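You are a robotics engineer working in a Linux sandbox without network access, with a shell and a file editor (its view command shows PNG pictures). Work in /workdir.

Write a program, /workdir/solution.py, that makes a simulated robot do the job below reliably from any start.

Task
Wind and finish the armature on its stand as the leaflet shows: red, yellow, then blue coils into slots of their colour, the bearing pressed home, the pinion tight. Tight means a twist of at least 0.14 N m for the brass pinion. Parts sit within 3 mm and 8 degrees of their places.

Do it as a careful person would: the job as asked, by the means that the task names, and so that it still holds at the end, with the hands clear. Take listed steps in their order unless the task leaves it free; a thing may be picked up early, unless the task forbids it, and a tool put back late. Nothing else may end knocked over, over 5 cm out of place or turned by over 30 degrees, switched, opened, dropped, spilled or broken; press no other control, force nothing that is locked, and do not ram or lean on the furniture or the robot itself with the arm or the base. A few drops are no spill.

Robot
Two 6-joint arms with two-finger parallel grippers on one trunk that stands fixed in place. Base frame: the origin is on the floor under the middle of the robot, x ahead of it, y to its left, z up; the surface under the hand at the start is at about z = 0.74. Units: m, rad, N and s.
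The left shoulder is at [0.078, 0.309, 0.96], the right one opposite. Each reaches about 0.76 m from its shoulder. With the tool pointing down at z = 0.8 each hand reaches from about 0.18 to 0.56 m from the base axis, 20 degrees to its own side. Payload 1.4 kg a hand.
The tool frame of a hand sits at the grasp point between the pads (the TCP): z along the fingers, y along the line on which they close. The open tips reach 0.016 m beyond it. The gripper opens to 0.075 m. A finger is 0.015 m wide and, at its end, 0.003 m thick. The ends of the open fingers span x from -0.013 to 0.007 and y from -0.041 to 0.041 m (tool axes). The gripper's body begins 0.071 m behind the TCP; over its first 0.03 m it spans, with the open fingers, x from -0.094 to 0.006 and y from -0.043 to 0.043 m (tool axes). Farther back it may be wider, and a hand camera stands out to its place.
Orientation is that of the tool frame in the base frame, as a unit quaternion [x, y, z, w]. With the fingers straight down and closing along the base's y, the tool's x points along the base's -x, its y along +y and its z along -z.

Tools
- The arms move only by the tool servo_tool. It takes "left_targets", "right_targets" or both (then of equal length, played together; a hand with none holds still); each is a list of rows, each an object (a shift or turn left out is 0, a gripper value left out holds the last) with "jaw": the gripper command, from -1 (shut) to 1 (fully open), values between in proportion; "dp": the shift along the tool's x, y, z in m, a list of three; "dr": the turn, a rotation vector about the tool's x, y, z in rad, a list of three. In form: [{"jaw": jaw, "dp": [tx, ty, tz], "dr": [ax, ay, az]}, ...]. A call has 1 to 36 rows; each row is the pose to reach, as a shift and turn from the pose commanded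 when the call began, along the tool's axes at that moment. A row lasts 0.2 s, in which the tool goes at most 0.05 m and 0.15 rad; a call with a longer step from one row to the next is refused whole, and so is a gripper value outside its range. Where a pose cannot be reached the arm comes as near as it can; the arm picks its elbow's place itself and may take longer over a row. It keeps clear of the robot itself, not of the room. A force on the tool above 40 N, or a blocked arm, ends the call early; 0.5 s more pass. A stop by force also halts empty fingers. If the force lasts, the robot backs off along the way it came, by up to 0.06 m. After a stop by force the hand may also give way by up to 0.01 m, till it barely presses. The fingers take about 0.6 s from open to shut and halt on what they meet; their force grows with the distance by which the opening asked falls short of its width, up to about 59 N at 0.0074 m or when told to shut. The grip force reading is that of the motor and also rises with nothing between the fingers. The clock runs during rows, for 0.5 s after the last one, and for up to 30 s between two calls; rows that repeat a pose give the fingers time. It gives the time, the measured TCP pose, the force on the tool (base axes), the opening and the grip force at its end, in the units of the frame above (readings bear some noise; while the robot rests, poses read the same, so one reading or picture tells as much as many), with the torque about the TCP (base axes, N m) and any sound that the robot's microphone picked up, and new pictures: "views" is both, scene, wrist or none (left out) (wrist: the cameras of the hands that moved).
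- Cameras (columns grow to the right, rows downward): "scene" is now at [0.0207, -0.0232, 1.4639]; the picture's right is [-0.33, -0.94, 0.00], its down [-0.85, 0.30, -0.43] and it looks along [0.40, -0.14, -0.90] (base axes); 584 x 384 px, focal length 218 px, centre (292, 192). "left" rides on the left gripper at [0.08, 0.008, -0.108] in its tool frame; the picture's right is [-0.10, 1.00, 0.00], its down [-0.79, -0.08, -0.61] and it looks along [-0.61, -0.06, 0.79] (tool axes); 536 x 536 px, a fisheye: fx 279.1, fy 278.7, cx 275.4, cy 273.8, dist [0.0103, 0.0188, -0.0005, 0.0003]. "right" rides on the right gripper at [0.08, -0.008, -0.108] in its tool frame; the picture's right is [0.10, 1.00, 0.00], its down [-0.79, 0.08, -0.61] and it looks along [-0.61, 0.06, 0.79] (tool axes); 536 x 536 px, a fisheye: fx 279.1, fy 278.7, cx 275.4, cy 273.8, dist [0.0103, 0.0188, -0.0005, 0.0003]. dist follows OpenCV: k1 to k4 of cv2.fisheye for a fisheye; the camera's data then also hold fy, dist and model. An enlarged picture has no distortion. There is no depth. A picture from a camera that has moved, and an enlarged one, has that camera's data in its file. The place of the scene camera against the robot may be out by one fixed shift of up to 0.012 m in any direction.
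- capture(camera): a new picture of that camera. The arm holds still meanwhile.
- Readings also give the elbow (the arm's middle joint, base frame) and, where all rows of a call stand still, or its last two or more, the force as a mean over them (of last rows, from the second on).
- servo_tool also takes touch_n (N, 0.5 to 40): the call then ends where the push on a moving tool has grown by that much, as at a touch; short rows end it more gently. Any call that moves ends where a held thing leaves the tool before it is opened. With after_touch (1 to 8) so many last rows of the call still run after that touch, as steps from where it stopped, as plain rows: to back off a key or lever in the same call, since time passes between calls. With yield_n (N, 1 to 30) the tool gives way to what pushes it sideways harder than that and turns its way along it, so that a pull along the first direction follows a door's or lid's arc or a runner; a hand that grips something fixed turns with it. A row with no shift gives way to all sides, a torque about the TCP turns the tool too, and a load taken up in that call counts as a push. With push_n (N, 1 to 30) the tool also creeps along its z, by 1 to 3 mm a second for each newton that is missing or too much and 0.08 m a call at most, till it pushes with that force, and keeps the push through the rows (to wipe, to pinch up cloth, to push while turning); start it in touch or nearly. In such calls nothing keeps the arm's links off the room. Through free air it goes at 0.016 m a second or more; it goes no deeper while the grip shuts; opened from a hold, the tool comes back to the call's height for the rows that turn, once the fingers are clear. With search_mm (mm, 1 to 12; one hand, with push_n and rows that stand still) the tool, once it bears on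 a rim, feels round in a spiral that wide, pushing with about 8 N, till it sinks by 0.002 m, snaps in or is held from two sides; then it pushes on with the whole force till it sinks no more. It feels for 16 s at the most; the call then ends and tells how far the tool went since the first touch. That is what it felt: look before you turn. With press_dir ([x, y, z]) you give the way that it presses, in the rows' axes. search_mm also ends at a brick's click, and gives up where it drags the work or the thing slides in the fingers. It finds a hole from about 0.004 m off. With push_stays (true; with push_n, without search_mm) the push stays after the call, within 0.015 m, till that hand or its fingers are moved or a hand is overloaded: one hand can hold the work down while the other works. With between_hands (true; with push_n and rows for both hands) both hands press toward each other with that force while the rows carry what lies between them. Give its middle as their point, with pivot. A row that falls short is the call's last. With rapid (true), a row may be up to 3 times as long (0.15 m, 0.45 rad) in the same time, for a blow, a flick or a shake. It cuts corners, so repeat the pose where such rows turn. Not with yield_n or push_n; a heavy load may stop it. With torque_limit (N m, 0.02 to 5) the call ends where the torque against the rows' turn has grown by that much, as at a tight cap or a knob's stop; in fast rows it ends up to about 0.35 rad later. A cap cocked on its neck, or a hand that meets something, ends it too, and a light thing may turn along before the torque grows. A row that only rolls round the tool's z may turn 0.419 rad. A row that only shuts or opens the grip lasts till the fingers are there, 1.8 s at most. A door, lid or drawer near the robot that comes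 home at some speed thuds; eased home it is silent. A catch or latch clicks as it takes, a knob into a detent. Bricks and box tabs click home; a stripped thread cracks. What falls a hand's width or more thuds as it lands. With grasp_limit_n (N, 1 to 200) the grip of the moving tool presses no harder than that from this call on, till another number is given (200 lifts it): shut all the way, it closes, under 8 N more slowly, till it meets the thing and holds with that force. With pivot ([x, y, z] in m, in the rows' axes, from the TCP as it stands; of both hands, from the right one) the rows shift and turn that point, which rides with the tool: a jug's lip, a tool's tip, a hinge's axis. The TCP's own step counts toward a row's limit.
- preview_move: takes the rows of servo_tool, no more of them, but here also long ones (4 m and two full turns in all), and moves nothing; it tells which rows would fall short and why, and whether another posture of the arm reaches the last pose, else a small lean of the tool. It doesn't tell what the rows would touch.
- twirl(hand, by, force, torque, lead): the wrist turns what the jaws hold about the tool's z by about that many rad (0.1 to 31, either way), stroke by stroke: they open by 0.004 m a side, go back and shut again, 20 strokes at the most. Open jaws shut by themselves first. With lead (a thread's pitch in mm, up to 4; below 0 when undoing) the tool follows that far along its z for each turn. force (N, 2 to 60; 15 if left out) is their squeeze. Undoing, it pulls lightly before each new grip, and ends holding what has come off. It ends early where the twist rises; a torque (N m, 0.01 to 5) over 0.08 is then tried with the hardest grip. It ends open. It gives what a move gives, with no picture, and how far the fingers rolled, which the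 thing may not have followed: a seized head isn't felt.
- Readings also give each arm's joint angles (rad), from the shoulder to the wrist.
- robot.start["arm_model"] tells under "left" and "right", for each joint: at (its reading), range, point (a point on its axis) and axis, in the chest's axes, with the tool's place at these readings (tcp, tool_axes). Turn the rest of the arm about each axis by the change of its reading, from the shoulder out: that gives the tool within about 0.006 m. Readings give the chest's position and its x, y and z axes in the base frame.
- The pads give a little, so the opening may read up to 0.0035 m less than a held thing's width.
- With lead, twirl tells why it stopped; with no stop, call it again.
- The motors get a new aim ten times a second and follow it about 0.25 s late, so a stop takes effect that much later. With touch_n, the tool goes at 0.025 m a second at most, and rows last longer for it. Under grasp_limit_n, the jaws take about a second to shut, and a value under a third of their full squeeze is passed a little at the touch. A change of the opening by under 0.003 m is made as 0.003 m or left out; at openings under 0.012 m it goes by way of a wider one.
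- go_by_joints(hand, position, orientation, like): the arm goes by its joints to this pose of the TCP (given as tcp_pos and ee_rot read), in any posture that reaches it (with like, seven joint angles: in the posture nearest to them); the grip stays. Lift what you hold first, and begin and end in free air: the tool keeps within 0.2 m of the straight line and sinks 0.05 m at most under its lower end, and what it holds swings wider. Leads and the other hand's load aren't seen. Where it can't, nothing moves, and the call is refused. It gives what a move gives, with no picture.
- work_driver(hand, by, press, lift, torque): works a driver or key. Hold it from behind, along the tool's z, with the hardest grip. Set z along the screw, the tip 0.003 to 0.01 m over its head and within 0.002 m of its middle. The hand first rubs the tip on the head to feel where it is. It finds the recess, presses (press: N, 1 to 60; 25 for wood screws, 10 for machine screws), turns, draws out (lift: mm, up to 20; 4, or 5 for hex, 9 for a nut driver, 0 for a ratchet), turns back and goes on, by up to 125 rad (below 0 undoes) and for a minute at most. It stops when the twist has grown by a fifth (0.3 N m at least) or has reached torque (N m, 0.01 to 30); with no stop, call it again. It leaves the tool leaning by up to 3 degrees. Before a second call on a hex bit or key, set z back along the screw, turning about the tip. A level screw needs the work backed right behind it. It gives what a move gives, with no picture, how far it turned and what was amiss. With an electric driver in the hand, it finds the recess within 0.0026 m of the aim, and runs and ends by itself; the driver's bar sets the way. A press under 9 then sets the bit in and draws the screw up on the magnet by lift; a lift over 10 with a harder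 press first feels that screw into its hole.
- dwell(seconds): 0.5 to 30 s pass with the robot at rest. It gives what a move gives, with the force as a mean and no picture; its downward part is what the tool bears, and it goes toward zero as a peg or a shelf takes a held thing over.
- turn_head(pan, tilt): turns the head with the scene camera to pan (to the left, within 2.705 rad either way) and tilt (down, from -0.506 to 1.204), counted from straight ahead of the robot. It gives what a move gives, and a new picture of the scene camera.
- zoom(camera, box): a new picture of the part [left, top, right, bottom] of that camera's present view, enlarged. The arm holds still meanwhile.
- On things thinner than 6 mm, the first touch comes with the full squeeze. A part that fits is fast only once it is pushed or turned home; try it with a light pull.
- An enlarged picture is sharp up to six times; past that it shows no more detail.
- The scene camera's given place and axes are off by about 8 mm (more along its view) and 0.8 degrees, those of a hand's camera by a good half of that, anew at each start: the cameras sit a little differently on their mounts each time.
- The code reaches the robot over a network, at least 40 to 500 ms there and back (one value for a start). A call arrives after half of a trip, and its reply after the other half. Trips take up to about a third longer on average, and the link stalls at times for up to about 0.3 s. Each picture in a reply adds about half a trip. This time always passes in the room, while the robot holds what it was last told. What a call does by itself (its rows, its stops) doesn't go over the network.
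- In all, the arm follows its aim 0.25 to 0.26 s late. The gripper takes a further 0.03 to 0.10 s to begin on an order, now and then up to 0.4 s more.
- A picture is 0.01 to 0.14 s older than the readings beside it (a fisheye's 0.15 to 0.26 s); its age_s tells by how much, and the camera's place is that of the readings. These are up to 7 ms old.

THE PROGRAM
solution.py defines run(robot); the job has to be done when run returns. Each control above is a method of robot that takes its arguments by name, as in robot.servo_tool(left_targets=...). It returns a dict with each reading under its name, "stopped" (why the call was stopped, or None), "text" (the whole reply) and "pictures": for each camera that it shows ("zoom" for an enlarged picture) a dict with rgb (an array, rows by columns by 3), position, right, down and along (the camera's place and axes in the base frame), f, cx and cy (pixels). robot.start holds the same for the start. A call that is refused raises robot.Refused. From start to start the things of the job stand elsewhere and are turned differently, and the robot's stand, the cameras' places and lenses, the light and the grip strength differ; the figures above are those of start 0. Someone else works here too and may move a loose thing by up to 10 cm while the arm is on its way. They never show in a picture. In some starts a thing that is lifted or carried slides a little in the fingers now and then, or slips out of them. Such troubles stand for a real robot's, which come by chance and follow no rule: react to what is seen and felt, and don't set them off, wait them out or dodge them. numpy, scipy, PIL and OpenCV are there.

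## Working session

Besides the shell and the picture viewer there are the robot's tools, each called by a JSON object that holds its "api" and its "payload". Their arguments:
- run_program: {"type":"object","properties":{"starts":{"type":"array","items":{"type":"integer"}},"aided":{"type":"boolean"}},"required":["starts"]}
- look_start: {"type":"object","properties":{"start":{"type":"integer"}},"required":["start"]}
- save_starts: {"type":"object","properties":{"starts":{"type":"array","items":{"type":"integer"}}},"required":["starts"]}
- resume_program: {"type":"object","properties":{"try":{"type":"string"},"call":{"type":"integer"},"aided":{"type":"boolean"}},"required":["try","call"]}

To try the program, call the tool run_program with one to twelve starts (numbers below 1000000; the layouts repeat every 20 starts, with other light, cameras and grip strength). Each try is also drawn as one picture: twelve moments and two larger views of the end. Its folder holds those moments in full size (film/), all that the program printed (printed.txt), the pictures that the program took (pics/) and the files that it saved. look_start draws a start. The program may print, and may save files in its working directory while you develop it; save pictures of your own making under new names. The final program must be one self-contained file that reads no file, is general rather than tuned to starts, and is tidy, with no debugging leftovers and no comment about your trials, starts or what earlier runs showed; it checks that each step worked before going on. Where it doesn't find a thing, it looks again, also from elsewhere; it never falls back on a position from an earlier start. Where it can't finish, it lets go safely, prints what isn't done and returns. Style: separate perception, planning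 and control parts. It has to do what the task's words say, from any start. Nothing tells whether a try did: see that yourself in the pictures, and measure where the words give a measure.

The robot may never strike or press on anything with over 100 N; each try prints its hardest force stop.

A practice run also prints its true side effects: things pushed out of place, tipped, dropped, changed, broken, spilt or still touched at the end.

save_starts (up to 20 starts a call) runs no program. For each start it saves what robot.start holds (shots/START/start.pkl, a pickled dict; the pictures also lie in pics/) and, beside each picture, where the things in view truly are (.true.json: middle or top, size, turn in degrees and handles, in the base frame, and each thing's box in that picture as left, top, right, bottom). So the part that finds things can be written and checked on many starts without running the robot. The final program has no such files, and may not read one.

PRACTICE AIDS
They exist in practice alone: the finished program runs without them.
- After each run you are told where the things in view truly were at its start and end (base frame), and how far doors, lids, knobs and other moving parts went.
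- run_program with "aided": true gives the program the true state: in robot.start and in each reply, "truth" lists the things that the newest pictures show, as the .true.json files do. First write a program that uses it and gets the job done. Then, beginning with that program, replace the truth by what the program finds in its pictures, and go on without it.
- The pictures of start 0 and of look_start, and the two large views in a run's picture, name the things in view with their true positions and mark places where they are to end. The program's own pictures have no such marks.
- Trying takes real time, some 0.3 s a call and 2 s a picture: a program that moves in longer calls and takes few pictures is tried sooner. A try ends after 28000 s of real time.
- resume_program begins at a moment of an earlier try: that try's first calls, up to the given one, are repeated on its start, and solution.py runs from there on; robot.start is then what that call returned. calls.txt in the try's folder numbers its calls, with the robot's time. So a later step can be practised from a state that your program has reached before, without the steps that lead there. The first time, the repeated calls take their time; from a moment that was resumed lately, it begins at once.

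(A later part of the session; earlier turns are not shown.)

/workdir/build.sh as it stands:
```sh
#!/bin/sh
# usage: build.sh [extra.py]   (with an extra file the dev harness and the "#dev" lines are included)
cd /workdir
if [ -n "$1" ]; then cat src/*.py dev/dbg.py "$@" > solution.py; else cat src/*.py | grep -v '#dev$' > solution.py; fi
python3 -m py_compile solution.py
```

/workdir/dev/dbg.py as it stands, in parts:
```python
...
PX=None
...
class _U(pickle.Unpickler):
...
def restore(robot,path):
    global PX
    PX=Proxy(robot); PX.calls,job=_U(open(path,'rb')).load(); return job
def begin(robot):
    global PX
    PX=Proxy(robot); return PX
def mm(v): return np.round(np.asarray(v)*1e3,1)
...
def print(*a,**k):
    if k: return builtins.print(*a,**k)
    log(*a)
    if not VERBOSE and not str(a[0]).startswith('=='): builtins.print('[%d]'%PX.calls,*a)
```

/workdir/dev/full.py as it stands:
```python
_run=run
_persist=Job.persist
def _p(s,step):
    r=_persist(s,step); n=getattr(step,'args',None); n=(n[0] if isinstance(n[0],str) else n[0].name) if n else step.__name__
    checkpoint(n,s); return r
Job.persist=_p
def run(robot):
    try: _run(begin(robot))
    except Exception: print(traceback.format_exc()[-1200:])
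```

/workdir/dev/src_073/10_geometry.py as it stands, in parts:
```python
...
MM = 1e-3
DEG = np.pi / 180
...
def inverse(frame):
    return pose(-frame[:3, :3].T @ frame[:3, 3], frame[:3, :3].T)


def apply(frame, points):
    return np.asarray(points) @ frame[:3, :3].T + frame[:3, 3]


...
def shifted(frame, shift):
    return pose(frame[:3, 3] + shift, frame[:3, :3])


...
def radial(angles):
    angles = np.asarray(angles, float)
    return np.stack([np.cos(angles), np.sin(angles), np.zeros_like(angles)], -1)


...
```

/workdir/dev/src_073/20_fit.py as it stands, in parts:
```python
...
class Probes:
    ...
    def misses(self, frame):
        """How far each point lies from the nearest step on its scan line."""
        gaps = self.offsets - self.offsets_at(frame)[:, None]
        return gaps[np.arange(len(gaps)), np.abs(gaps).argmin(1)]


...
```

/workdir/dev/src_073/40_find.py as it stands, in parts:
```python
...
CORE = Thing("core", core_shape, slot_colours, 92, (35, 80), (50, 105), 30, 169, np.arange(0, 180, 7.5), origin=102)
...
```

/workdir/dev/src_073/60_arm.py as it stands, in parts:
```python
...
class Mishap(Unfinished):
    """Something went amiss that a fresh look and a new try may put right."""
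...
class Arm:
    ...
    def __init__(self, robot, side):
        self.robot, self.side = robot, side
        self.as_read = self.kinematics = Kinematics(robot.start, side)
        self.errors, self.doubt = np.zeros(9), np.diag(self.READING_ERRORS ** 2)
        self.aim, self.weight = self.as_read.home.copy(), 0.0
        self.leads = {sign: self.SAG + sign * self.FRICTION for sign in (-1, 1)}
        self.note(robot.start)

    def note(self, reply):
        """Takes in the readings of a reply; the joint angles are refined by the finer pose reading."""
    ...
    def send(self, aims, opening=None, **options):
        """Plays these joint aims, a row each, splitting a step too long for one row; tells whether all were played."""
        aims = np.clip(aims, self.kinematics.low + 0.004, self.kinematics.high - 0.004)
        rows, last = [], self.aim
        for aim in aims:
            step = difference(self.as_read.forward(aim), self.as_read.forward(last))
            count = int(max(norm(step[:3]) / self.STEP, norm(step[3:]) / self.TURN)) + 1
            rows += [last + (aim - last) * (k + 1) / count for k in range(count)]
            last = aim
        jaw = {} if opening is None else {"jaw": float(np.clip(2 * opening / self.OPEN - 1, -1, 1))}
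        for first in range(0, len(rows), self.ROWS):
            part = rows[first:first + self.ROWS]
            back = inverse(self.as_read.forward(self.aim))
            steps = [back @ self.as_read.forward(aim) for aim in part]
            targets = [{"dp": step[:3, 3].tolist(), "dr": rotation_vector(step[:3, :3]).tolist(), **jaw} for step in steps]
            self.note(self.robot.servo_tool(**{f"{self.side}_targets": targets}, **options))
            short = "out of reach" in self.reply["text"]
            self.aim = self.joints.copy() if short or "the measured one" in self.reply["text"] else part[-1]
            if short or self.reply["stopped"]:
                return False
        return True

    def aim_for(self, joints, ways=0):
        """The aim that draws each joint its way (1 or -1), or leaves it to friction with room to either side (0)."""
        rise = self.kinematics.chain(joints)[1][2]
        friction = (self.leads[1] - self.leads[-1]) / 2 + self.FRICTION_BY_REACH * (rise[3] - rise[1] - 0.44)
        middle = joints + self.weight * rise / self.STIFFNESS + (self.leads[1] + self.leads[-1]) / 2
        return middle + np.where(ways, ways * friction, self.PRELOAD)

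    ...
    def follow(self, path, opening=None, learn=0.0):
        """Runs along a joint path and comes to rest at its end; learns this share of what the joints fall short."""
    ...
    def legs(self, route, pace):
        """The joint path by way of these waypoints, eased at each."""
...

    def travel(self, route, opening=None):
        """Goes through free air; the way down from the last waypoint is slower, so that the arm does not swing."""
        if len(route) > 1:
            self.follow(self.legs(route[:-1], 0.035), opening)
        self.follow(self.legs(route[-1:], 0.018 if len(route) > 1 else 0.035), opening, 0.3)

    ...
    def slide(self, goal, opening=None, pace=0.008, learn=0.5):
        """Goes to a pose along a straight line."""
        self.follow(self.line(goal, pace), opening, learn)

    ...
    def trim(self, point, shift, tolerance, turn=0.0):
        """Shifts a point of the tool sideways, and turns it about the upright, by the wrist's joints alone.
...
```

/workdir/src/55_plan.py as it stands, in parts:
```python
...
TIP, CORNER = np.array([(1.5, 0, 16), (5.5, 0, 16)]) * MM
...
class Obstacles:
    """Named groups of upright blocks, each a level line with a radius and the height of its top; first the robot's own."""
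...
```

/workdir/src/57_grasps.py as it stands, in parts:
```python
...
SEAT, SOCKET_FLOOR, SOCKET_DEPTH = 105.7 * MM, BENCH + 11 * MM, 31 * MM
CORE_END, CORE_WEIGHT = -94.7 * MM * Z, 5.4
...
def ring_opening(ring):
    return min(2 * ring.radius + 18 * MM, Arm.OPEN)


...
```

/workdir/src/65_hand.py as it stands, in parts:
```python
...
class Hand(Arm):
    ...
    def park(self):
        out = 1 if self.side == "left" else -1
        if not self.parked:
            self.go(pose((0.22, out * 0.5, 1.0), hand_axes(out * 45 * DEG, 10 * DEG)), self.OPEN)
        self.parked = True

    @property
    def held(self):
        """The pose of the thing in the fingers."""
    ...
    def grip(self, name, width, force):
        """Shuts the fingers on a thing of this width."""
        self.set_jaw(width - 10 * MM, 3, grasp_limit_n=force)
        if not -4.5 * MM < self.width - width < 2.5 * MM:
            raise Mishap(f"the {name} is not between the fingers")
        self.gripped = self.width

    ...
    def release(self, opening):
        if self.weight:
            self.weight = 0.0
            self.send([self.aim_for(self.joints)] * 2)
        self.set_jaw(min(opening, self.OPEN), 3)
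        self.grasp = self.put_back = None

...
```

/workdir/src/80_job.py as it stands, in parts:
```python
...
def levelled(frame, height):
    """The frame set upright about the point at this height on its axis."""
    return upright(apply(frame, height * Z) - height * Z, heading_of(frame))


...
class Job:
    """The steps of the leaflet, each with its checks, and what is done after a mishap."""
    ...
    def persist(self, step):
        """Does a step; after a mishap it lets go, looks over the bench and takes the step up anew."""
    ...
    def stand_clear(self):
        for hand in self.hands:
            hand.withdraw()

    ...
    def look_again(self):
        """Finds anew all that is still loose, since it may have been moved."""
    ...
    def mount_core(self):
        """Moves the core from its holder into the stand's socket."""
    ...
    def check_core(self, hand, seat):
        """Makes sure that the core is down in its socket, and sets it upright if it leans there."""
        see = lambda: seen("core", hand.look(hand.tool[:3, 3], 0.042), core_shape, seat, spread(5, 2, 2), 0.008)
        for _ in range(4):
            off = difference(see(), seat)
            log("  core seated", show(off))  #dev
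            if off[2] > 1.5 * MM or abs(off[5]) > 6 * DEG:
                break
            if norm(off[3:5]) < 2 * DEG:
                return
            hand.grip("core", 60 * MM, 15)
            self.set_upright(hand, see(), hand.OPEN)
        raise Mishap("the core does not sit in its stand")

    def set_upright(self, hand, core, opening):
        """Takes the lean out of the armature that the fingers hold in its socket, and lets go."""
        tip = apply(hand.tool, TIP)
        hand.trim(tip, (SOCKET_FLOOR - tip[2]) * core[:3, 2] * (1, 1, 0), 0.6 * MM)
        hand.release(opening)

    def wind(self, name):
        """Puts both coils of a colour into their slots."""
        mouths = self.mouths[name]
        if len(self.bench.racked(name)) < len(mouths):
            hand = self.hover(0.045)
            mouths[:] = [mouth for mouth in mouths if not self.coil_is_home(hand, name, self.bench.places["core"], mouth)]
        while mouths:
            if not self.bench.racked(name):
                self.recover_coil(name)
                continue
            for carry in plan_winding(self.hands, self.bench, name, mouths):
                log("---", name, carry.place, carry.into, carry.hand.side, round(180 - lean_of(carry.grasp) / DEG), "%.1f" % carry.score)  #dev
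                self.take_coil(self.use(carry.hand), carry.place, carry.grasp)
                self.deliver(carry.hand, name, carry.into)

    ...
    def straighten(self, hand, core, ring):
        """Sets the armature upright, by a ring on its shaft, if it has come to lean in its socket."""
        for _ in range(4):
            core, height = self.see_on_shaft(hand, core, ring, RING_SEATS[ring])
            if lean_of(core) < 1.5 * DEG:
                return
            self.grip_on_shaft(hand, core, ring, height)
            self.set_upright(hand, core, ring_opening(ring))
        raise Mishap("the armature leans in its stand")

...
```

```bash
cd /workdir && python3 - <<'EOF'
p='src/60_arm.py'; s=open(p).read()
s=s.replace("        self.aim, self.weight = self.as_read.home.copy(), 0.0\n","        self.aim, self.weight, self.adrift = self.as_read.home.copy(), 0.0, False\n")
old='''            self.aim = self.joints.copy() if short or "the measured one" in self.reply["text"] else part[-1]
'''
assert old in s
s=s.replace(old,'''            self.aim = part[-1]
            if short or "the measured one" in self.reply["text"]:
                self.aim, self.adrift = self.joints.copy(), True
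''')
s=s.replace('''    def travel(self, route, opening=None):''','''    def regain_aim(self):
        """A stop leaves the robot's aim in doubt; the joints' mean miss on a way out and back tells where it is."""
        misses, self.adrift = [], False
        for goal in (self.joints - 0.08, self.joints):
            self.follow(self.legs([goal], 0.02))
            misses.append(goal - self.joints)
        self.aim = self.aim - np.mean(misses, 0)

    def travel(self, route, opening=None):''')
open(p,'w').write(s)
p='src/65_hand.py'; s=open(p).read()
old='''10 * DEG)), self.OPEN)
        self.parked = True
'''
assert old in s
s=s.replace(old,'''10 * DEG)), self.OPEN)
        if self.adrift:
            self.regain_aim()
        self.parked = True
''')
open(p,'w').write(s)
EOF
cat > dev/e49.py <<'EOF'
VERBOSE=True
def probe(h,tag):
    out=[]
    base=h.joints.copy()
    for d in (1,-1):
        goal=base+d*0.08*np.array([1,-1,1,1,1,1]); h.follow(h.legs([goal],0.02)); out.append(goal-h.joints)
    h.follow(h.legs([base],0.02))
    print(tag,'mean miss',mm(np.mean(out,0)))
def run(robot):
  job=Job(begin(robot))
  for h in job.hands:
    h.park(); probe(h,h.side+' fresh')
    for k in (1,-1):
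        r=PX.servo_tool(**{h.side+'_targets':[{'dp':[0.012*k,-0.01,0.008*k],'dr':[0.03,0.02*k,-0.03*k]}]*3}); h.note(r)
        h.adrift=True; h.parked=False; h.park()
        probe(h,'resynced')
EOF
cat > dev/e50.py <<'EOF'
VERBOSE=True
_check=Job.check_core
def _c(s,hand,seat):
    for turn in s.turns:
        hand.grip('core',0.06,15); tip=apply(hand.tool,TIP)
        hand.trim(tip,0.0052*radial(turn*DEG),0.0006); hand.release(hand.OPEN)
        hand.trim(apply(hand.tool,TIP),-0.0052*radial(turn*DEG),0.0006)
        print('leant toward',turn)
        _check(s,hand,seat)
    raise Mishap('forced')
def log(*a):
    with open('log.txt','a') as f: builtins.print('[%d]'%PX.calls,*a,file=f)
    if 'seated' in str(a[0]): builtins.print('[%d]'%PX.calls,*a)
import builtins
def run(robot):
    job=Job(begin(robot)); job.turns=(-55,-55,35,125,215,-55)
    job.persist(job.prepare)
    Job.check_core=_c
    try: job.mount_core()
    except Mishap as e: print('mishap',e)
    Job.check_core=_check
    job.stand_clear(); job.look_again(); job.persist(job.mount_core); job.stand_clear()
EOF
./build.sh dev/e49.py
```

```text
(no output)
```

{"api": "run_program", "payload": {"starts": [11]}}

```text
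start 11: the program ran to its end; ended at 92 s after 36 calls; force stops 0; side effects: none; picture: runs/080_start11/film.png
truly, at the start (base frame, m): unwound core middle [0.53, -0.26, 0.828], turned -70.0 degrees; red sleeved coil middle [0.495, 0.038, 0.768], turned 0.0 degrees; red sleeved coil middle [0.495, 0.08, 0.768], turned 0.0 degrees; yellow sleeved coil middle [0.495, 0.122, 0.772], turned 0.0 degrees; yellow sleeved coil middle [0.495, 0.164, 0.772], turned 0.0 degrees; blue sleeved coil middle [0.495, 0.206, 0.776], turned 0.0 degrees; blue sleeved coil middle [0.495, 0.248, 0.776], turned 0.0 degrees; binding band middle [0.574, -0.359, 0.746], turned -66.0 degrees; shaft collar middle [0.449, -0.243, 0.744], turned -119.0 degrees; cooling fan middle [0.381, -0.338, 0.745], turned -123.0 degrees; ball bearing middle [0.368, -0.421, 0.744], turned -119.0 degrees; brass pinion middle [0.549, -0.46, 0.749], turned -84.0 degrees
truly, at the end (base frame, m): unwound core middle [0.53, -0.26, 0.828], turned -70.0 degrees; red sleeved coil middle [0.495, 0.038, 0.768], turned 0.0 degrees; red sleeved coil middle [0.495, 0.08, 0.768], turned 0.0 degrees; yellow sleeved coil middle [0.495, 0.122, 0.772], turned 0.0 degrees; yellow sleeved coil middle [0.495, 0.164, 0.772], turned 0.0 degrees; blue sleeved coil middle [0.495, 0.206, 0.776], turned 0.0 degrees; blue sleeved coil middle [0.495, 0.248, 0.776], turned 0.0 degrees; binding band middle [0.574, -0.359, 0.746], turned -66.0 degrees; shaft collar middle [0.449, -0.243, 0.744], turned -119.0 degrees; cooling fan middle [0.381, -0.338, 0.745], turned -123.0 degrees; ball bearing middle [0.368, -0.421, 0.744], turned -119.0 degrees; brass pinion middle [0.549, -0.46, 0.749], turned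 -84.0 degrees
[4] left fresh mean miss [-4.3 -0.6  1.9  0.5 -2.3 -5.2]
[11] resynced mean miss [ 0.7 -1.3 -1.8  1.8  6.3  4.3]
[18] resynced mean miss [-3.2 -2.8  3.2  4.4 -3.8  3.6]
[22] right fresh mean miss [-1.5 -1.2  6.9 -3.6 -1.3 -1.6]
[29] resynced mean miss [ 4.7  0.2 -6.5 10.1 -6.2 -1.2]
[36] resynced mean miss [ 5.2 -5.6  4.3 -1.3  1.4 -0.4]
```

```bash
cd /workdir && ./build.sh dev/e50.py
```

```text
(no output)
```

{"api": "run_program", "payload": {"starts": [11,72,74,9125]}}

```text
start 11: the program ran to its end; ended at 409 s after 218 calls; force stops 0; side effects: none; picture: runs/081_start11/film.png
truly, at the start (base frame, m): unwound core middle [0.53, -0.26, 0.828], turned -70.0 degrees; red sleeved coil middle [0.495, 0.038, 0.768], turned 0.0 degrees; red sleeved coil middle [0.495, 0.08, 0.768], turned 0.0 degrees; yellow sleeved coil middle [0.495, 0.122, 0.772], turned 0.0 degrees; yellow sleeved coil middle [0.495, 0.164, 0.772], turned 0.0 degrees; blue sleeved coil middle [0.495, 0.206, 0.776], turned 0.0 degrees; blue sleeved coil middle [0.495, 0.248, 0.776], turned 0.0 degrees; binding band middle [0.574, -0.359, 0.746], turned -66.0 degrees; shaft collar middle [0.449, -0.243, 0.744], turned -119.0 degrees; cooling fan middle [0.381, -0.338, 0.745], turned -123.0 degrees; ball bearing middle [0.368, -0.421, 0.744], turned -119.0 degrees; brass pinion middle [0.549, -0.46, 0.749], turned -84.0 degrees
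truly, at the end (base frame, m): unwound core middle [0.455, -0.1, 0.832], turned -90.0 degrees; red sleeved coil middle [0.495, 0.038, 0.768], turned 0.0 degrees; red sleeved coil middle [0.495, 0.08, 0.768], turned 0.0 degrees; yellow sleeved coil middle [0.495, 0.122, 0.772], turned 0.0 degrees; yellow sleeved coil middle [0.495, 0.164, 0.772], turned 0.0 degrees; blue sleeved coil middle [0.495, 0.206, 0.776], turned 0.0 degrees; blue sleeved coil middle [0.495, 0.248, 0.776], turned 0.0 degrees; binding band middle [0.574, -0.359, 0.746], turned -66.0 degrees; shaft collar middle [0.449, -0.243, 0.744], turned -119.0 degrees; cooling fan middle [0.381, -0.338, 0.745], turned -123.0 degrees; ball bearing middle [0.368, -0.421, 0.744], turned -119.0 degrees; brass pinion middle [0.549, -0.46, 0.749], turned -84.0 degrees
[66]   core seated [-0.9 -0.4 -3.5] [-0.4  0.5 -0.4]
[85]   core seated [-0.8 -0.5 -3.3] [-0.4  0.5 -0.3]
[104]   core seated [ 1.6  3.2 -3.6] [-3.  2. -0.]
[116]   core seated [ 0.2  3.6 -3.4] [-3.3  1.1  0. ]
[128]   core seated [-0.6 -0.7 -3.3] [-0.4  0.5  0. ]
[143]   core seated [-0.9 -0.2 -3.2] [-0.4  0.5  0.2]
[156]   core seated [-0.1 -0.6 -3.3] [-0.4  0.5  0.2]
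[168]   core seated [-0.2 -1.5 -3.1] [-0.5  0.5 -0.5]
[213]   core seated [-0.3 -1.7 -2.9] [-0.4  0.4 -0.2]

start 72: the program ran to its end; ended at 126 s after 86 calls; force stops 0; side effects: none; picture: runs/081_start72/film.png
truly, at the start (base frame, m): unwound core middle [0.53, -0.26, 0.828], turned -70.0 degrees; red sleeved coil middle [0.495, 0.038, 0.768], turned 0.0 degrees; red sleeved coil middle [0.495, 0.08, 0.768], turned 0.0 degrees; yellow sleeved coil middle [0.495, 0.122, 0.772], turned 0.0 degrees; yellow sleeved coil middle [0.495, 0.164, 0.772], turned 0.0 degrees; blue sleeved coil middle [0.495, 0.206, 0.776], turned 0.0 degrees; blue sleeved coil middle [0.495, 0.248, 0.776], turned 0.0 degrees; binding band middle [0.516, -0.43, 0.746], turned -85.0 degrees; shaft collar middle [0.553, -0.149, 0.744], turned -63.0 degrees; cooling fan middle [0.374, -0.207, 0.745], turned -99.0 degrees; ball bearing middle [0.447, -0.406, 0.744], turned -114.0 degrees; brass pinion middle [0.597, -0.431, 0.749], turned -122.0 degrees
truly, at the end (base frame, m): unwound core middle [0.455, -0.1, 0.832], turned -90.0 degrees; red sleeved coil middle [0.495, 0.038, 0.768], turned 0.0 degrees; red sleeved coil middle [0.495, 0.08, 0.768], turned 0.0 degrees; yellow sleeved coil middle [0.495, 0.122, 0.772], turned 0.0 degrees; yellow sleeved coil middle [0.495, 0.164, 0.772], turned 0.0 degrees; blue sleeved coil middle [0.495, 0.206, 0.776], turned 0.0 degrees; blue sleeved coil middle [0.495, 0.248, 0.776], turned 0.0 degrees; binding band middle [0.516, -0.43, 0.746], turned -85.0 degrees; shaft collar middle [0.553, -0.149, 0.744], turned -63.0 degrees; cooling fan middle [0.374, -0.207, 0.745], turned -99.0 degrees; ball bearing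 middle [0.447, -0.406, 0.744], turned -114.0 degrees; brass pinion middle [0.597, -0.431, 0.749], turned -122.0 degrees
[81]   core seated [ 0.1 -0.7 -2.5] [-0.4  0.1  0. ]

start 74: the program ran to its end; ended at 389 s after 237 calls; force stops 0; side effects: none; picture: runs/081_start74/film.png
truly, at the start (base frame, m): unwound core middle [0.53, -0.26, 0.828], turned -70.0 degrees; red sleeved coil middle [0.495, 0.038, 0.768], turned 0.0 degrees; red sleeved coil middle [0.495, 0.08, 0.768], turned 0.0 degrees; yellow sleeved coil middle [0.495, 0.122, 0.772], turned 0.0 degrees; yellow sleeved coil middle [0.495, 0.164, 0.772], turned 0.0 degrees; blue sleeved coil middle [0.495, 0.206, 0.776], turned 0.0 degrees; blue sleeved coil middle [0.495, 0.248, 0.776], turned 0.0 degrees; binding band middle [0.593, -0.359, 0.746], turned -102.0 degrees; shaft collar middle [0.363, -0.149, 0.744], turned -115.0 degrees; cooling fan middle [0.436, -0.306, 0.745], turned -73.0 degrees; ball bearing middle [0.483, -0.426, 0.744], turned -80.0 degrees; brass pinion middle [0.409, -0.406, 0.749], turned -129.0 degrees
truly, at the end (base frame, m): unwound core middle [0.455, -0.1, 0.832], turned -90.0 degrees; red sleeved coil middle [0.495, 0.038, 0.768], turned 0.0 degrees; red sleeved coil middle [0.495, 0.08, 0.768], turned 0.0 degrees; yellow sleeved coil middle [0.495, 0.122, 0.772], turned 0.0 degrees; yellow sleeved coil middle [0.495, 0.164, 0.772], turned 0.0 degrees; blue sleeved coil middle [0.495, 0.206, 0.776], turned 0.0 degrees; blue sleeved coil middle [0.495, 0.248, 0.776], turned 0.0 degrees; binding band middle [0.593, -0.359, 0.746], turned -102.0 degrees; shaft collar middle [0.363, -0.149, 0.744], turned -115.0 degrees; cooling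 fan middle [0.436, -0.306, 0.745], turned -73.0 degrees; ball bearing middle [0.483, -0.426, 0.744], turned -80.0 degrees; brass pinion middle [0.409, -0.406, 0.749], turned -129.0 degrees
[69]   core seated [-0.5 -0.6 -2.1] [-0.4  0.3  0.1]
[84]   core seated [-0.5 -0.5 -2.3] [-0.5  0.3  0.4]
[103]   core seated [-0.4 -0.5 -2.1] [-0.4  0.3  0.4]
[122]   core seated [-0.4 -0.7 -2.3] [-0.4  0.4  0.4]
[141]   core seated [ 0.2 -0.7 -2.5] [-0.4  0.4  0.5]
[158]   core seated [-0.3 -1.3 -2.5] [-0.5  0.4  0.3]
[232]   core seated [-0.2 -1.  -2.8] [-0.3  0.4  0. ]

start 9125: the program ran to its end; ended at 351 s after 208 calls; force stops 0; side effects: none; picture: runs/081_start9125/film.png
truly, at the start (base frame, m): unwound core middle [0.53, -0.26, 0.828], turned -70.0 degrees; red sleeved coil middle [0.495, 0.038, 0.768], turned 0.0 degrees; red sleeved coil middle [0.495, 0.08, 0.768], turned 0.0 degrees; yellow sleeved coil middle [0.495, 0.122, 0.772], turned 0.0 degrees; yellow sleeved coil middle [0.495, 0.164, 0.772], turned 0.0 degrees; blue sleeved coil middle [0.495, 0.206, 0.776], turned 0.0 degrees; blue sleeved coil middle [0.495, 0.248, 0.776], turned 0.0 degrees; binding band middle [0.515, -0.349, 0.746], turned -82.0 degrees; shaft collar middle [0.565, -0.095, 0.744], turned -79.0 degrees; cooling fan middle [0.346, -0.284, 0.745], turned -125.0 degrees; ball bearing middle [0.494, -0.441, 0.744], turned -101.0 degrees; brass pinion middle [0.637, -0.396, 0.749], turned -63.0 degrees
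truly, at the end (base frame, m): unwound core middle [0.455, -0.1, 0.832], turned -90.0 degrees; red sleeved coil middle [0.495, 0.038, 0.768], turned 0.0 degrees; red sleeved coil middle [0.495, 0.08, 0.768], turned 0.0 degrees; yellow sleeved coil middle [0.495, 0.122, 0.772], turned 0.0 degrees; yellow sleeved coil middle [0.495, 0.164, 0.772], turned 0.0 degrees; blue sleeved coil middle [0.495, 0.206, 0.776], turned 0.0 degrees; blue sleeved coil middle [0.495, 0.248, 0.776], turned 0.0 degrees; binding band middle [0.515, -0.349, 0.746], turned -82.0 degrees; shaft collar middle [0.565, -0.095, 0.744], turned -79.0 degrees; cooling fan middle [0.346, -0.284, 0.745], turned -125.0 degrees; ball bearing middle [0.494, -0.441, 0.744], turned -101.0 degrees; brass pinion middle [0.637, -0.396, 0.749], turned -63.0 degrees
[78]   core seated [-0.3 -0.4 -2.7] [-0.3  0.4  0.1]
[94]   core seated [-0.3 -0.6 -2.2] [-0.3  0.3  0.4]
[108]   core seated [ 0.4 -1.9 -2.4] [-0.3  0.4  0.3]
[121]   core seated [ 0.1 -1.5 -2.5] [-0.4  0.3  0.5]
[140]   core seated [ 0.3 -1.8 -2.3] [-0.3  0.3  0.6]
[158]   core seated [-0.  -0.9 -2.3] [-0.2  0.4  0.8]
[203]   core seated [-0.4 -1.2 -2.8] [-0.1  0.3  0.1]
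```

```bash
cd /workdir && sed -n 14,60p runs/081_start72/log.txt | cut -c1-200; grep -n "mishap\|amiss" runs/081_start*/log.txt; awk '/^\[(9[0-9]|10[0-9]|11[0-9]|12[0-9])\]/{p=1} /^\[130\]/{p=0} p' runs/081_start11/replies.txt | grep -v "^$" | grep -E "^\[|right_force|right_width|right_tcp|stopped|heard" | cut -c1-160 | paste -sd' ' | sed 's/ \[\([0-9]*\)\] /\n[\1] /g' | cut -c1-200; grep -E "^\[(10[0-9]|11[0-9]|12[0-9])\]" runs/081_start11/fits/log.txt
```

```text
[35]    [35] STOPPED stopped in row 9 (right hand): the held thing left the tool; the commanded pose is now the measured one
[35] mishap stopped in row 9 (right hand): the held thing left the tool; the commanded pose is now the measured one
[43]   found core [ 512.3 -246.4  842. ] 0.76 0.87
[44]   found band [ 501.  -412.1  740. ] 0.84 0.96
[45]   found collar [ 533.7 -138.8  740. ] 0.94 0.95
[46]   found fan [ 362.1 -197.3  740. ] 0.89 1.00
[47]   found bearing [ 434.7 -389.6  740. ] 0.79 0.74
[48]   found pinion [ 577.9 -411.3  740. ] 0.75 0.78
[52]   found rack [475.5 142.7 740. ] 0.36 0.83
[53] --- core right 21 1
[64]   in hand 0.96 [0.1 0.  1. ] [-0.1 -0.3  0.2]
[64]   core over stand [-0.2 -1.4 43.4] [-0.9  0.7  0.5]
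[67]   in hand 0.96 [ 0.  0. -0.] [ 0. -0.  0.]
[67]   core over stand [-2.7  0.9 45.1] [-0.8  1.   0.1]
[70]   in hand 0.96 [-0. -0.  0.] [ 0. -0.  0.]
[70]   core over stand [-0.2  1.9 38.1] [-0.4  0.2  0.1]
[73]   in hand 0.97 [-0.  0.  0.] [ 0.  -0.2  0. ]
[73]   core over stand [-0.1  0.7 15.2] [-0.3 -0.1  0. ]
[75]   in hand 0.97 [-0. -0. -0.] [-0. -0.  0.]
[75]   core over stand [-0.1  0.6 15.1] [-0.3 -0.1  0. ]
[78]   in hand 0.97 [0. 0. 0.] [-0.  0.  0.]
[78]   core over stand [-0.5  0.5 -2.1] [-0.3 -0.4 -0. ]
[81]   core seated [ 0.1 -0.7 -2.5] [-0.4  0.1  0. ]
runs/081_start11/log.txt:40:[168] mishap forced
runs/081_start72/log.txt:15:[35] mishap stopped in row 9 (right hand): the held thing left the tool; the commanded pose is now the measured one
runs/081_start74/log.txt:38:[158] mishap forced
runs/081_start74/log.txt:48:[183] went amiss: stopped in row 7 (right hand): the held thing left the tool; the commanded pose is now the measured one
runs/081_start9125/log.txt:40:[158] mishap forced
[90] servo_tool {'right_targets': 6} right_tcp_pos: [0.4525, -0.0904, 0.8561] right_force: [0.8, -0.1, 0.4] right_width: 0.0602
[91] servo_tool {'right_targets': 6} right_tcp_pos: [0.4526, -0.0905, 0.8561] right_force: [-1.3, -1.7, 0.1] right_width: 0.0602
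[92] servo_tool {'right_targets': 6} right_tcp_pos: [0.4527, -0.0906, 0.8561] right_force: [1.4, 0.1, -0.1] right_width: 0.0602
[93] servo_tool {'right_targets': 6} right_tcp_pos: [0.4528, -0.0907, 0.8562] right_force: [0.9, -0.2, 0.0] right_width: 0.0602
[94] servo_tool {'right_targets': 6} right_tcp_pos: [0.4525, -0.0902, 0.8562] right_force: [-0.9, -1.6, -0.9] right_width: 0.0602
[95] servo_tool {'right_targets': 3} right_tcp_pos: [0.4526, -0.09, 0.8563] right_force: [-1.5, -1.0, -1.0] right_width: 0.075
[96] servo_tool {'right_targets': 6} right_tcp_pos: [0.4485, -0.094, 0.8557] right_force: [-0.4, -0.7, -1.1] right_width: 0.075
[97] servo_tool {'right_targets': 6} right_tcp_pos: [0.4505, -0.0912, 0.8562] right_force: [0.3, -0.3, -1.5] right_width: 0.075
[98] servo_tool {'right_targets': 6} right_tcp_pos: [0.4466, -0.0939, 0.8559] right_force: [-1.7, -1.1, -0.8] right_width: 0.075
[99] servo_tool {'right_targets': 6} right_tcp_pos: [0.4486, -0.0931, 0.8561] right_force: [-3.2, -1.4, -1.1] right_width: 0.075
[100] servo_tool {'right_targets': 6} right_tcp_pos: [0.4479, -0.0919, 0.8564] right_force: [-0.6, 0.9, -0.6] right_width: 0.075
[101] servo_tool {'right_targets': 6} right_tcp_pos: [0.4491, -0.0935, 0.8567] right_force: [-0.2, -0.6, -1.0] right_width: 0.075
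[102] servo_tool {'right_targets': 6} right_tcp_pos: [0.4483, -0.0917, 0.8568] right_force: [-0.9, -1.8, -1.6] right_width: 0.075
[103] servo_tool {'right_targets': 6} right_tcp_pos: [0.4493, -0.0932, 0.8567] right_force: [-2.2, -1.0, -1.4] right_width: 0.075
[104] zoom {'camera': 'right', 'box': [179, 180, 361, 362]}
[105] servo_tool {'right_targets': 3, 'grasp_limit_n': 15} right_tcp_pos: [0.4496, -0.0932, 0.8569] right_force: [-1.6, -1.3, 0.2] right_width: 0.0602
[106] zoom {'camera': 'right', 'box': [179, 180, 361, 362]}
[107] servo_tool {'right_targets': 6} right_tcp_pos: [0.4491, -0.0933, 0.857] right_force: [1.3, 0.0, -1.3] right_width: 0.0602
[108] servo_tool {'right_targets': 6} right_tcp_pos: [0.4487, -0.094, 0.8571] right_force: [-4.0, -1.7, 0.0] right_width: 0.0602
[109] servo_tool {'right_targets': 6} right_tcp_pos: [0.4484, -0.0936, 0.8571] right_force: [-1.5, -0.8, 0.8] right_width: 0.0602
[110] servo_tool {'right_targets': 6} right_tcp_pos: [0.4482, -0.0934, 0.8569] right_force: [-3.6, -1.8, 0.4] right_width: 0.0602
[111] servo_tool {'right_targets': 6} right_tcp_pos: [0.4481, -0.0928, 0.8571] right_force: [0.9, 0.5, 0.2] right_width: 0.0602
[112] servo_tool {'right_targets': 6} right_tcp_pos: [0.4476, -0.0928, 0.8572] right_force: [2.0, 0.8, 0.4] right_width: 0.0602
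[113] servo_tool {'right_targets': 6} right_tcp_pos: [0.4471, -0.093, 0.857] right_force: [-0.4, -0.3, 0.4] right_width: 0.0602
[114] servo_tool {'right_targets': 6} right_tcp_pos: [0.4472, -0.0932, 0.8569] right_force: [-1.6, -1.3, 0.8] right_width: 0.0602
[115] servo_tool {'right_targets': 3} right_tcp_pos: [0.4474, -0.0935, 0.8569] right_force: [-0.9, 0.0, -0.9] right_width: 0.075
[116] zoom {'camera': 'right', 'box': [179, 180, 361, 362]}
[117] servo_tool {'right_targets': 3, 'grasp_limit_n': 15} right_tcp_pos: [0.4481, -0.0947, 0.857] right_force: [-2.9, -2.1, 0.8] right_width: 0.06
[118] zoom {'camera': 'right', 'box': [179, 180, 361, 362]}
[119] servo_tool {'right_targets': 6} right_tcp_pos: [0.4482, -0.0946, 0.8573] right_force: [1.8, 0.2, -1.1] right_width: 0.06
[120] servo_tool {'right_targets': 6} right_tcp_pos: [0.448, -0.0946, 0.8572] right_force: [-2.3, -0.4, -0.8] right_width: 0.06
[121] servo_tool {'right_targets': 6} right_tcp_pos: [0.448, -0.0947, 0.8572] right_force: [0.1, 0.2, -0.1] right_width: 0.06
[122] servo_tool {'right_targets': 6} right_tcp_pos: [0.4479, -0.0948, 0.8572] right_force: [1.9, -0.3, 0.8] right_width: 0.06
[123] servo_tool {'right_targets': 6} right_tcp_pos: [0.4477, -0.0943, 0.8572] right_force: [2.1, 1.2, 0.3] right_width: 0.06
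[124] servo_tool {'right_targets': 6} right_tcp_pos: [0.4473, -0.0939, 0.8572] right_force: [1.0, -1.1, -1.1] right_width: 0.06
[125] servo_tool {'right_targets': 6} right_tcp_pos: [0.4475, -0.0943, 0.8573] right_force: [-0.4, -0.4, 0.3] right_width: 0.06
[126] servo_tool {'right_targets': 6} right_tcp_pos: [0.4474, -0.0941, 0.8573] right_force: [-0.1, -1.1, -0.5] right_width: 0.06
[127] servo_tool {'right_targets': 3} right_tcp_pos: [0.4475, -0.0941, 0.8574] right_force: [-0.8, -1.9, -0.8] right_width: 0.075
[128] zoom {'camera': 'right', 'box': [179, 180, 361, 362]}
[129] servo_tool {'right_targets': 3, 'grasp_limit_n': 15} right_tcp_pos: [0.4476, -0.0942, 0.8575] right_force: [0.8, -0.6, -0.7] right_width: 0.06
[104] core share 0.95 off [ 1.6  3.2 -3.6] [-3.  2. -0.]
[106] core share 0.95 off [ 2.5  1.4 -3.5] [-2.2  2.2  0. ]
[116] core share 0.96 off [ 0.2  3.6 -3.4] [-3.3  1.1  0. ]
[118] core share 0.96 off [-0.3 -0.4 -3.5] [-1.   0.7  0.1]
[128] core share 0.98 off [-0.6 -0.7 -3.3] [-0.4  0.5  0. ]
```

```bash
cd /workdir && python3 - <<'EOF'
p='src/80_job.py'; s=open(p).read()
old=s[s.index("            self.set_upright(hand, see(), hand.OPEN)\n"):s.index("    def wind(self, name):")]
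s=s.replace(old,'''            core = see()
            hand.slide(levelled(core, CORE_END[2]) @ inverse(core) @ hand.tool, learn=0)
            hand.release(hand.OPEN)
        raise Mishap("the core does not sit in its stand")

''')
s=s.replace('            self.set_upright(hand, core, ring_opening(ring))\n','''            tip = apply(hand.tool, TIP)
            hand.trim(tip, (SOCKET_FLOOR - tip[2]) * core[:3, 2] * (1, 1, 0), 0.6 * MM)
            hand.release(ring_opening(ring))
''')
open(p,'w').write(s)
p='src/60_arm.py'; s=open(p).read()
old='''        self.aim = self.aim - np.mean(misses, 0)
'''
s=s.replace(old,'''        miss = np.mean(misses, 0)
        if np.abs(miss).max() > 0.012:
            self.aim = self.aim - miss
''')
open(p,'w').write(s)
EOF
cat > /tmp/mk51.py <<'EOF'
import sys,glob
run,call=sys.argv[1],int(sys.argv[2])
import pickle,numpy as np
f=open('/workdir/runs/%s/moves.pkl'%run,'rb'); last=None
while True:
    try: m=pickle.load(f)
    except EOFError: break
    if m[0]<=call and m[1]=='right': last=m
ck=sorted(glob.glob('/workdir/runs/%s/ck_*'%run),key=lambda p:__import__('os').path.getmtime(p))
ck=[c for c in ck if 'bench' in c or 'prepare' in c][0]
open('/workdir/dev/e51.py','w').write('''VERBOSE=True
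def run(robot):
    job=restore(robot,%r); PX.calls=%d; h=job.right
    for x in job.hands: x.adrift=False
    h.leads={1:np.array(%r),-1:np.array(%r)}; h.weight=0.0
    h.aim=h.aim_for(np.array(%r)); h.note(robot.start); h.parked=False; job.left.parked=True
    seat=_U(open('/workdir/runs/%s/fits/%03d_core.pkl','rb')).load()[3]
    job.bench.obstacles.groups['trunk']=Obstacles().groups['trunk']
    job.bench.note(CORE, shifted(job.bench.places["stand"], SEAT * Z))
    job.check_core(h,seat); print('upright'); job.stand_clear()
'''%(ck,call,last[5][1].tolist(),last[5][-1].tolist(),last[4].tolist(),run,call+1))
EOF
python3 /tmp/mk51.py 078_start11 61 && ./build.sh dev/e51.py
```

```text
(no output)
```

{"api": "resume_program", "payload": {"try": "078_start11", "call": 61}}

```text
start 11: the program ran to its end; ended at 128 s after 11 calls; force stops 0; side effects: none; picture: runs/082_start11/film.png
truly, at the start (base frame, m): unwound core middle [0.53, -0.26, 0.828], turned -70.0 degrees; red sleeved coil middle [0.495, 0.038, 0.768], turned 0.0 degrees; red sleeved coil middle [0.495, 0.08, 0.768], turned 0.0 degrees; yellow sleeved coil middle [0.495, 0.122, 0.772], turned 0.0 degrees; yellow sleeved coil middle [0.495, 0.164, 0.772], turned 0.0 degrees; blue sleeved coil middle [0.495, 0.206, 0.776], turned 0.0 degrees; blue sleeved coil middle [0.495, 0.248, 0.776], turned 0.0 degrees; binding band middle [0.574, -0.359, 0.746], turned -66.0 degrees; shaft collar middle [0.449, -0.243, 0.744], turned -119.0 degrees; cooling fan middle [0.381, -0.338, 0.745], turned -123.0 degrees; ball bearing middle [0.368, -0.421, 0.744], turned -119.0 degrees; brass pinion middle [0.549, -0.46, 0.749], turned -84.0 degrees
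truly, at the end (base frame, m): unwound core middle [0.455, -0.1, 0.832], turned -90.0 degrees; red sleeved coil middle [0.495, 0.038, 0.768], turned 0.0 degrees; red sleeved coil middle [0.495, 0.08, 0.768], turned 0.0 degrees; yellow sleeved coil middle [0.495, 0.122, 0.772], turned 0.0 degrees; yellow sleeved coil middle [0.495, 0.164, 0.772], turned 0.0 degrees; blue sleeved coil middle [0.495, 0.206, 0.776], turned 0.0 degrees; blue sleeved coil middle [0.495, 0.248, 0.776], turned 0.0 degrees; binding band middle [0.574, -0.359, 0.746], turned -66.0 degrees; shaft collar middle [0.449, -0.243, 0.744], turned -119.0 degrees; cooling fan middle [0.381, -0.338, 0.745], turned -123.0 degrees; ball bearing middle [0.368, -0.421, 0.744], turned -119.0 degrees; brass pinion middle [0.549, -0.46, 0.749], turned -84.0 degrees
[62]   core seated [ 2.5 -4.1 -2.9] [ 1.7  2.1 -0.2]
[67]   core seated [ 0.3 -1.7 -2.9] [-0.4  0.3 -0.3]
[67] upright
```

```bash
cd /workdir && python3 /tmp/mk51.py 067_start9125 54 && ./build.sh dev/e51.py
```

```text
(no output)
```

{"api": "resume_program", "payload": {"try": "067_start9125", "call": 54}}

```text
start 9125: the program ran to its end; ended at 103 s after 11 calls; force stops 0; side effects: none; picture: runs/083_start9125/film.png
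truly, at the start (base frame, m): unwound core middle [0.53, -0.26, 0.828], turned -70.0 degrees; red sleeved coil middle [0.495, 0.038, 0.768], turned 0.0 degrees; red sleeved coil middle [0.495, 0.08, 0.768], turned 0.0 degrees; yellow sleeved coil middle [0.495, 0.122, 0.772], turned 0.0 degrees; yellow sleeved coil middle [0.495, 0.164, 0.772], turned 0.0 degrees; blue sleeved coil middle [0.495, 0.206, 0.776], turned 0.0 degrees; blue sleeved coil middle [0.495, 0.248, 0.776], turned 0.0 degrees; binding band middle [0.515, -0.349, 0.746], turned -82.0 degrees; shaft collar middle [0.565, -0.095, 0.744], turned -79.0 degrees; cooling fan middle [0.346, -0.284, 0.745], turned -125.0 degrees; ball bearing middle [0.494, -0.441, 0.744], turned -101.0 degrees; brass pinion middle [0.637, -0.396, 0.749], turned -63.0 degrees
truly, at the end (base frame, m): unwound core middle [0.455, -0.1, 0.832], turned -90.0 degrees; red sleeved coil middle [0.495, 0.038, 0.768], turned 0.0 degrees; red sleeved coil middle [0.495, 0.08, 0.768], turned 0.0 degrees; yellow sleeved coil middle [0.495, 0.122, 0.772], turned 0.0 degrees; yellow sleeved coil middle [0.495, 0.164, 0.772], turned 0.0 degrees; blue sleeved coil middle [0.495, 0.206, 0.776], turned 0.0 degrees; blue sleeved coil middle [0.495, 0.248, 0.776], turned 0.0 degrees; binding band middle [0.515, -0.349, 0.746], turned -82.0 degrees; shaft collar middle [0.565, -0.095, 0.744], turned -79.0 degrees; cooling fan middle [0.346, -0.284, 0.745], turned -125.0 degrees; ball bearing middle [0.494, -0.441, 0.744], turned -101.0 degrees; brass pinion middle [0.637, -0.396, 0.749], turned -63.0 degrees
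[55]   core seated [ 2.5 -4.2 -2.7] [1.9 2.2 0.2]
[60]   core seated [-0.6 -0.1 -2.5] [-0.4  0.4 -0. ]
[60] upright
```

```bash
cd /workdir && python3 /tmp/mk51.py 067_start11547 53 && ./build.sh dev/e51.py
```

```text
(no output)
```

{"api": "resume_program", "payload": {"try": "067_start11547", "call": 53}}

```text
start 11547: the program ran to its end; ended at 93 s after 11 calls; force stops 0; side effects: none; picture: runs/084_start11547/film.png
truly, at the start (base frame, m): unwound core middle [0.53, -0.26, 0.828], turned -70.0 degrees; red sleeved coil middle [0.495, 0.038, 0.768], turned 0.0 degrees; red sleeved coil middle [0.495, 0.08, 0.768], turned 0.0 degrees; yellow sleeved coil middle [0.495, 0.122, 0.772], turned 0.0 degrees; yellow sleeved coil middle [0.495, 0.164, 0.772], turned 0.0 degrees; blue sleeved coil middle [0.495, 0.206, 0.776], turned 0.0 degrees; blue sleeved coil middle [0.495, 0.248, 0.776], turned 0.0 degrees; binding band middle [0.532, -0.362, 0.746], turned -102.0 degrees; shaft collar middle [0.539, -0.086, 0.744], turned -115.0 degrees; cooling fan middle [0.407, -0.361, 0.745], turned -97.0 degrees; ball bearing middle [0.353, -0.274, 0.744], turned -58.0 degrees; brass pinion middle [0.543, -0.446, 0.749], turned -125.0 degrees
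truly, at the end (base frame, m): unwound core middle [0.455, -0.1, 0.832], turned -90.0 degrees; red sleeved coil middle [0.495, 0.038, 0.768], turned 0.0 degrees; red sleeved coil middle [0.495, 0.08, 0.768], turned 0.0 degrees; yellow sleeved coil middle [0.495, 0.122, 0.772], turned 0.0 degrees; yellow sleeved coil middle [0.495, 0.164, 0.772], turned 0.0 degrees; blue sleeved coil middle [0.495, 0.206, 0.776], turned 0.0 degrees; blue sleeved coil middle [0.495, 0.248, 0.776], turned 0.0 degrees; binding band middle [0.532, -0.362, 0.746], turned -102.0 degrees; shaft collar middle [0.539, -0.086, 0.744], turned -115.0 degrees; cooling fan middle [0.407, -0.361, 0.745], turned -97.0 degrees; ball bearing middle [0.353, -0.274, 0.744], turned -58.0 degrees; brass pinion middle [0.543, -0.446, 0.749], turned -125.0 degrees
[54]   core seated [ 2.9 -3.4 -3.2] [1.8 2.2 0.1]
[59]   core seated [-0.2 -0.3 -3.3] [-0.2  0.2  0.1]
[59] upright
```

```bash
cd /workdir && ./build.sh && python3 dev/unused.py && cp solution.py dev/solution_085.py && rm -rf dev/src_085 && cp -r src dev/src_085 && ./build.sh dev/full.py
```

```text
unused ['_']
undefined []
sight {'hidden'}
lines 2346 longest [128, 128, 128, 128, 128] over 130: 0
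```

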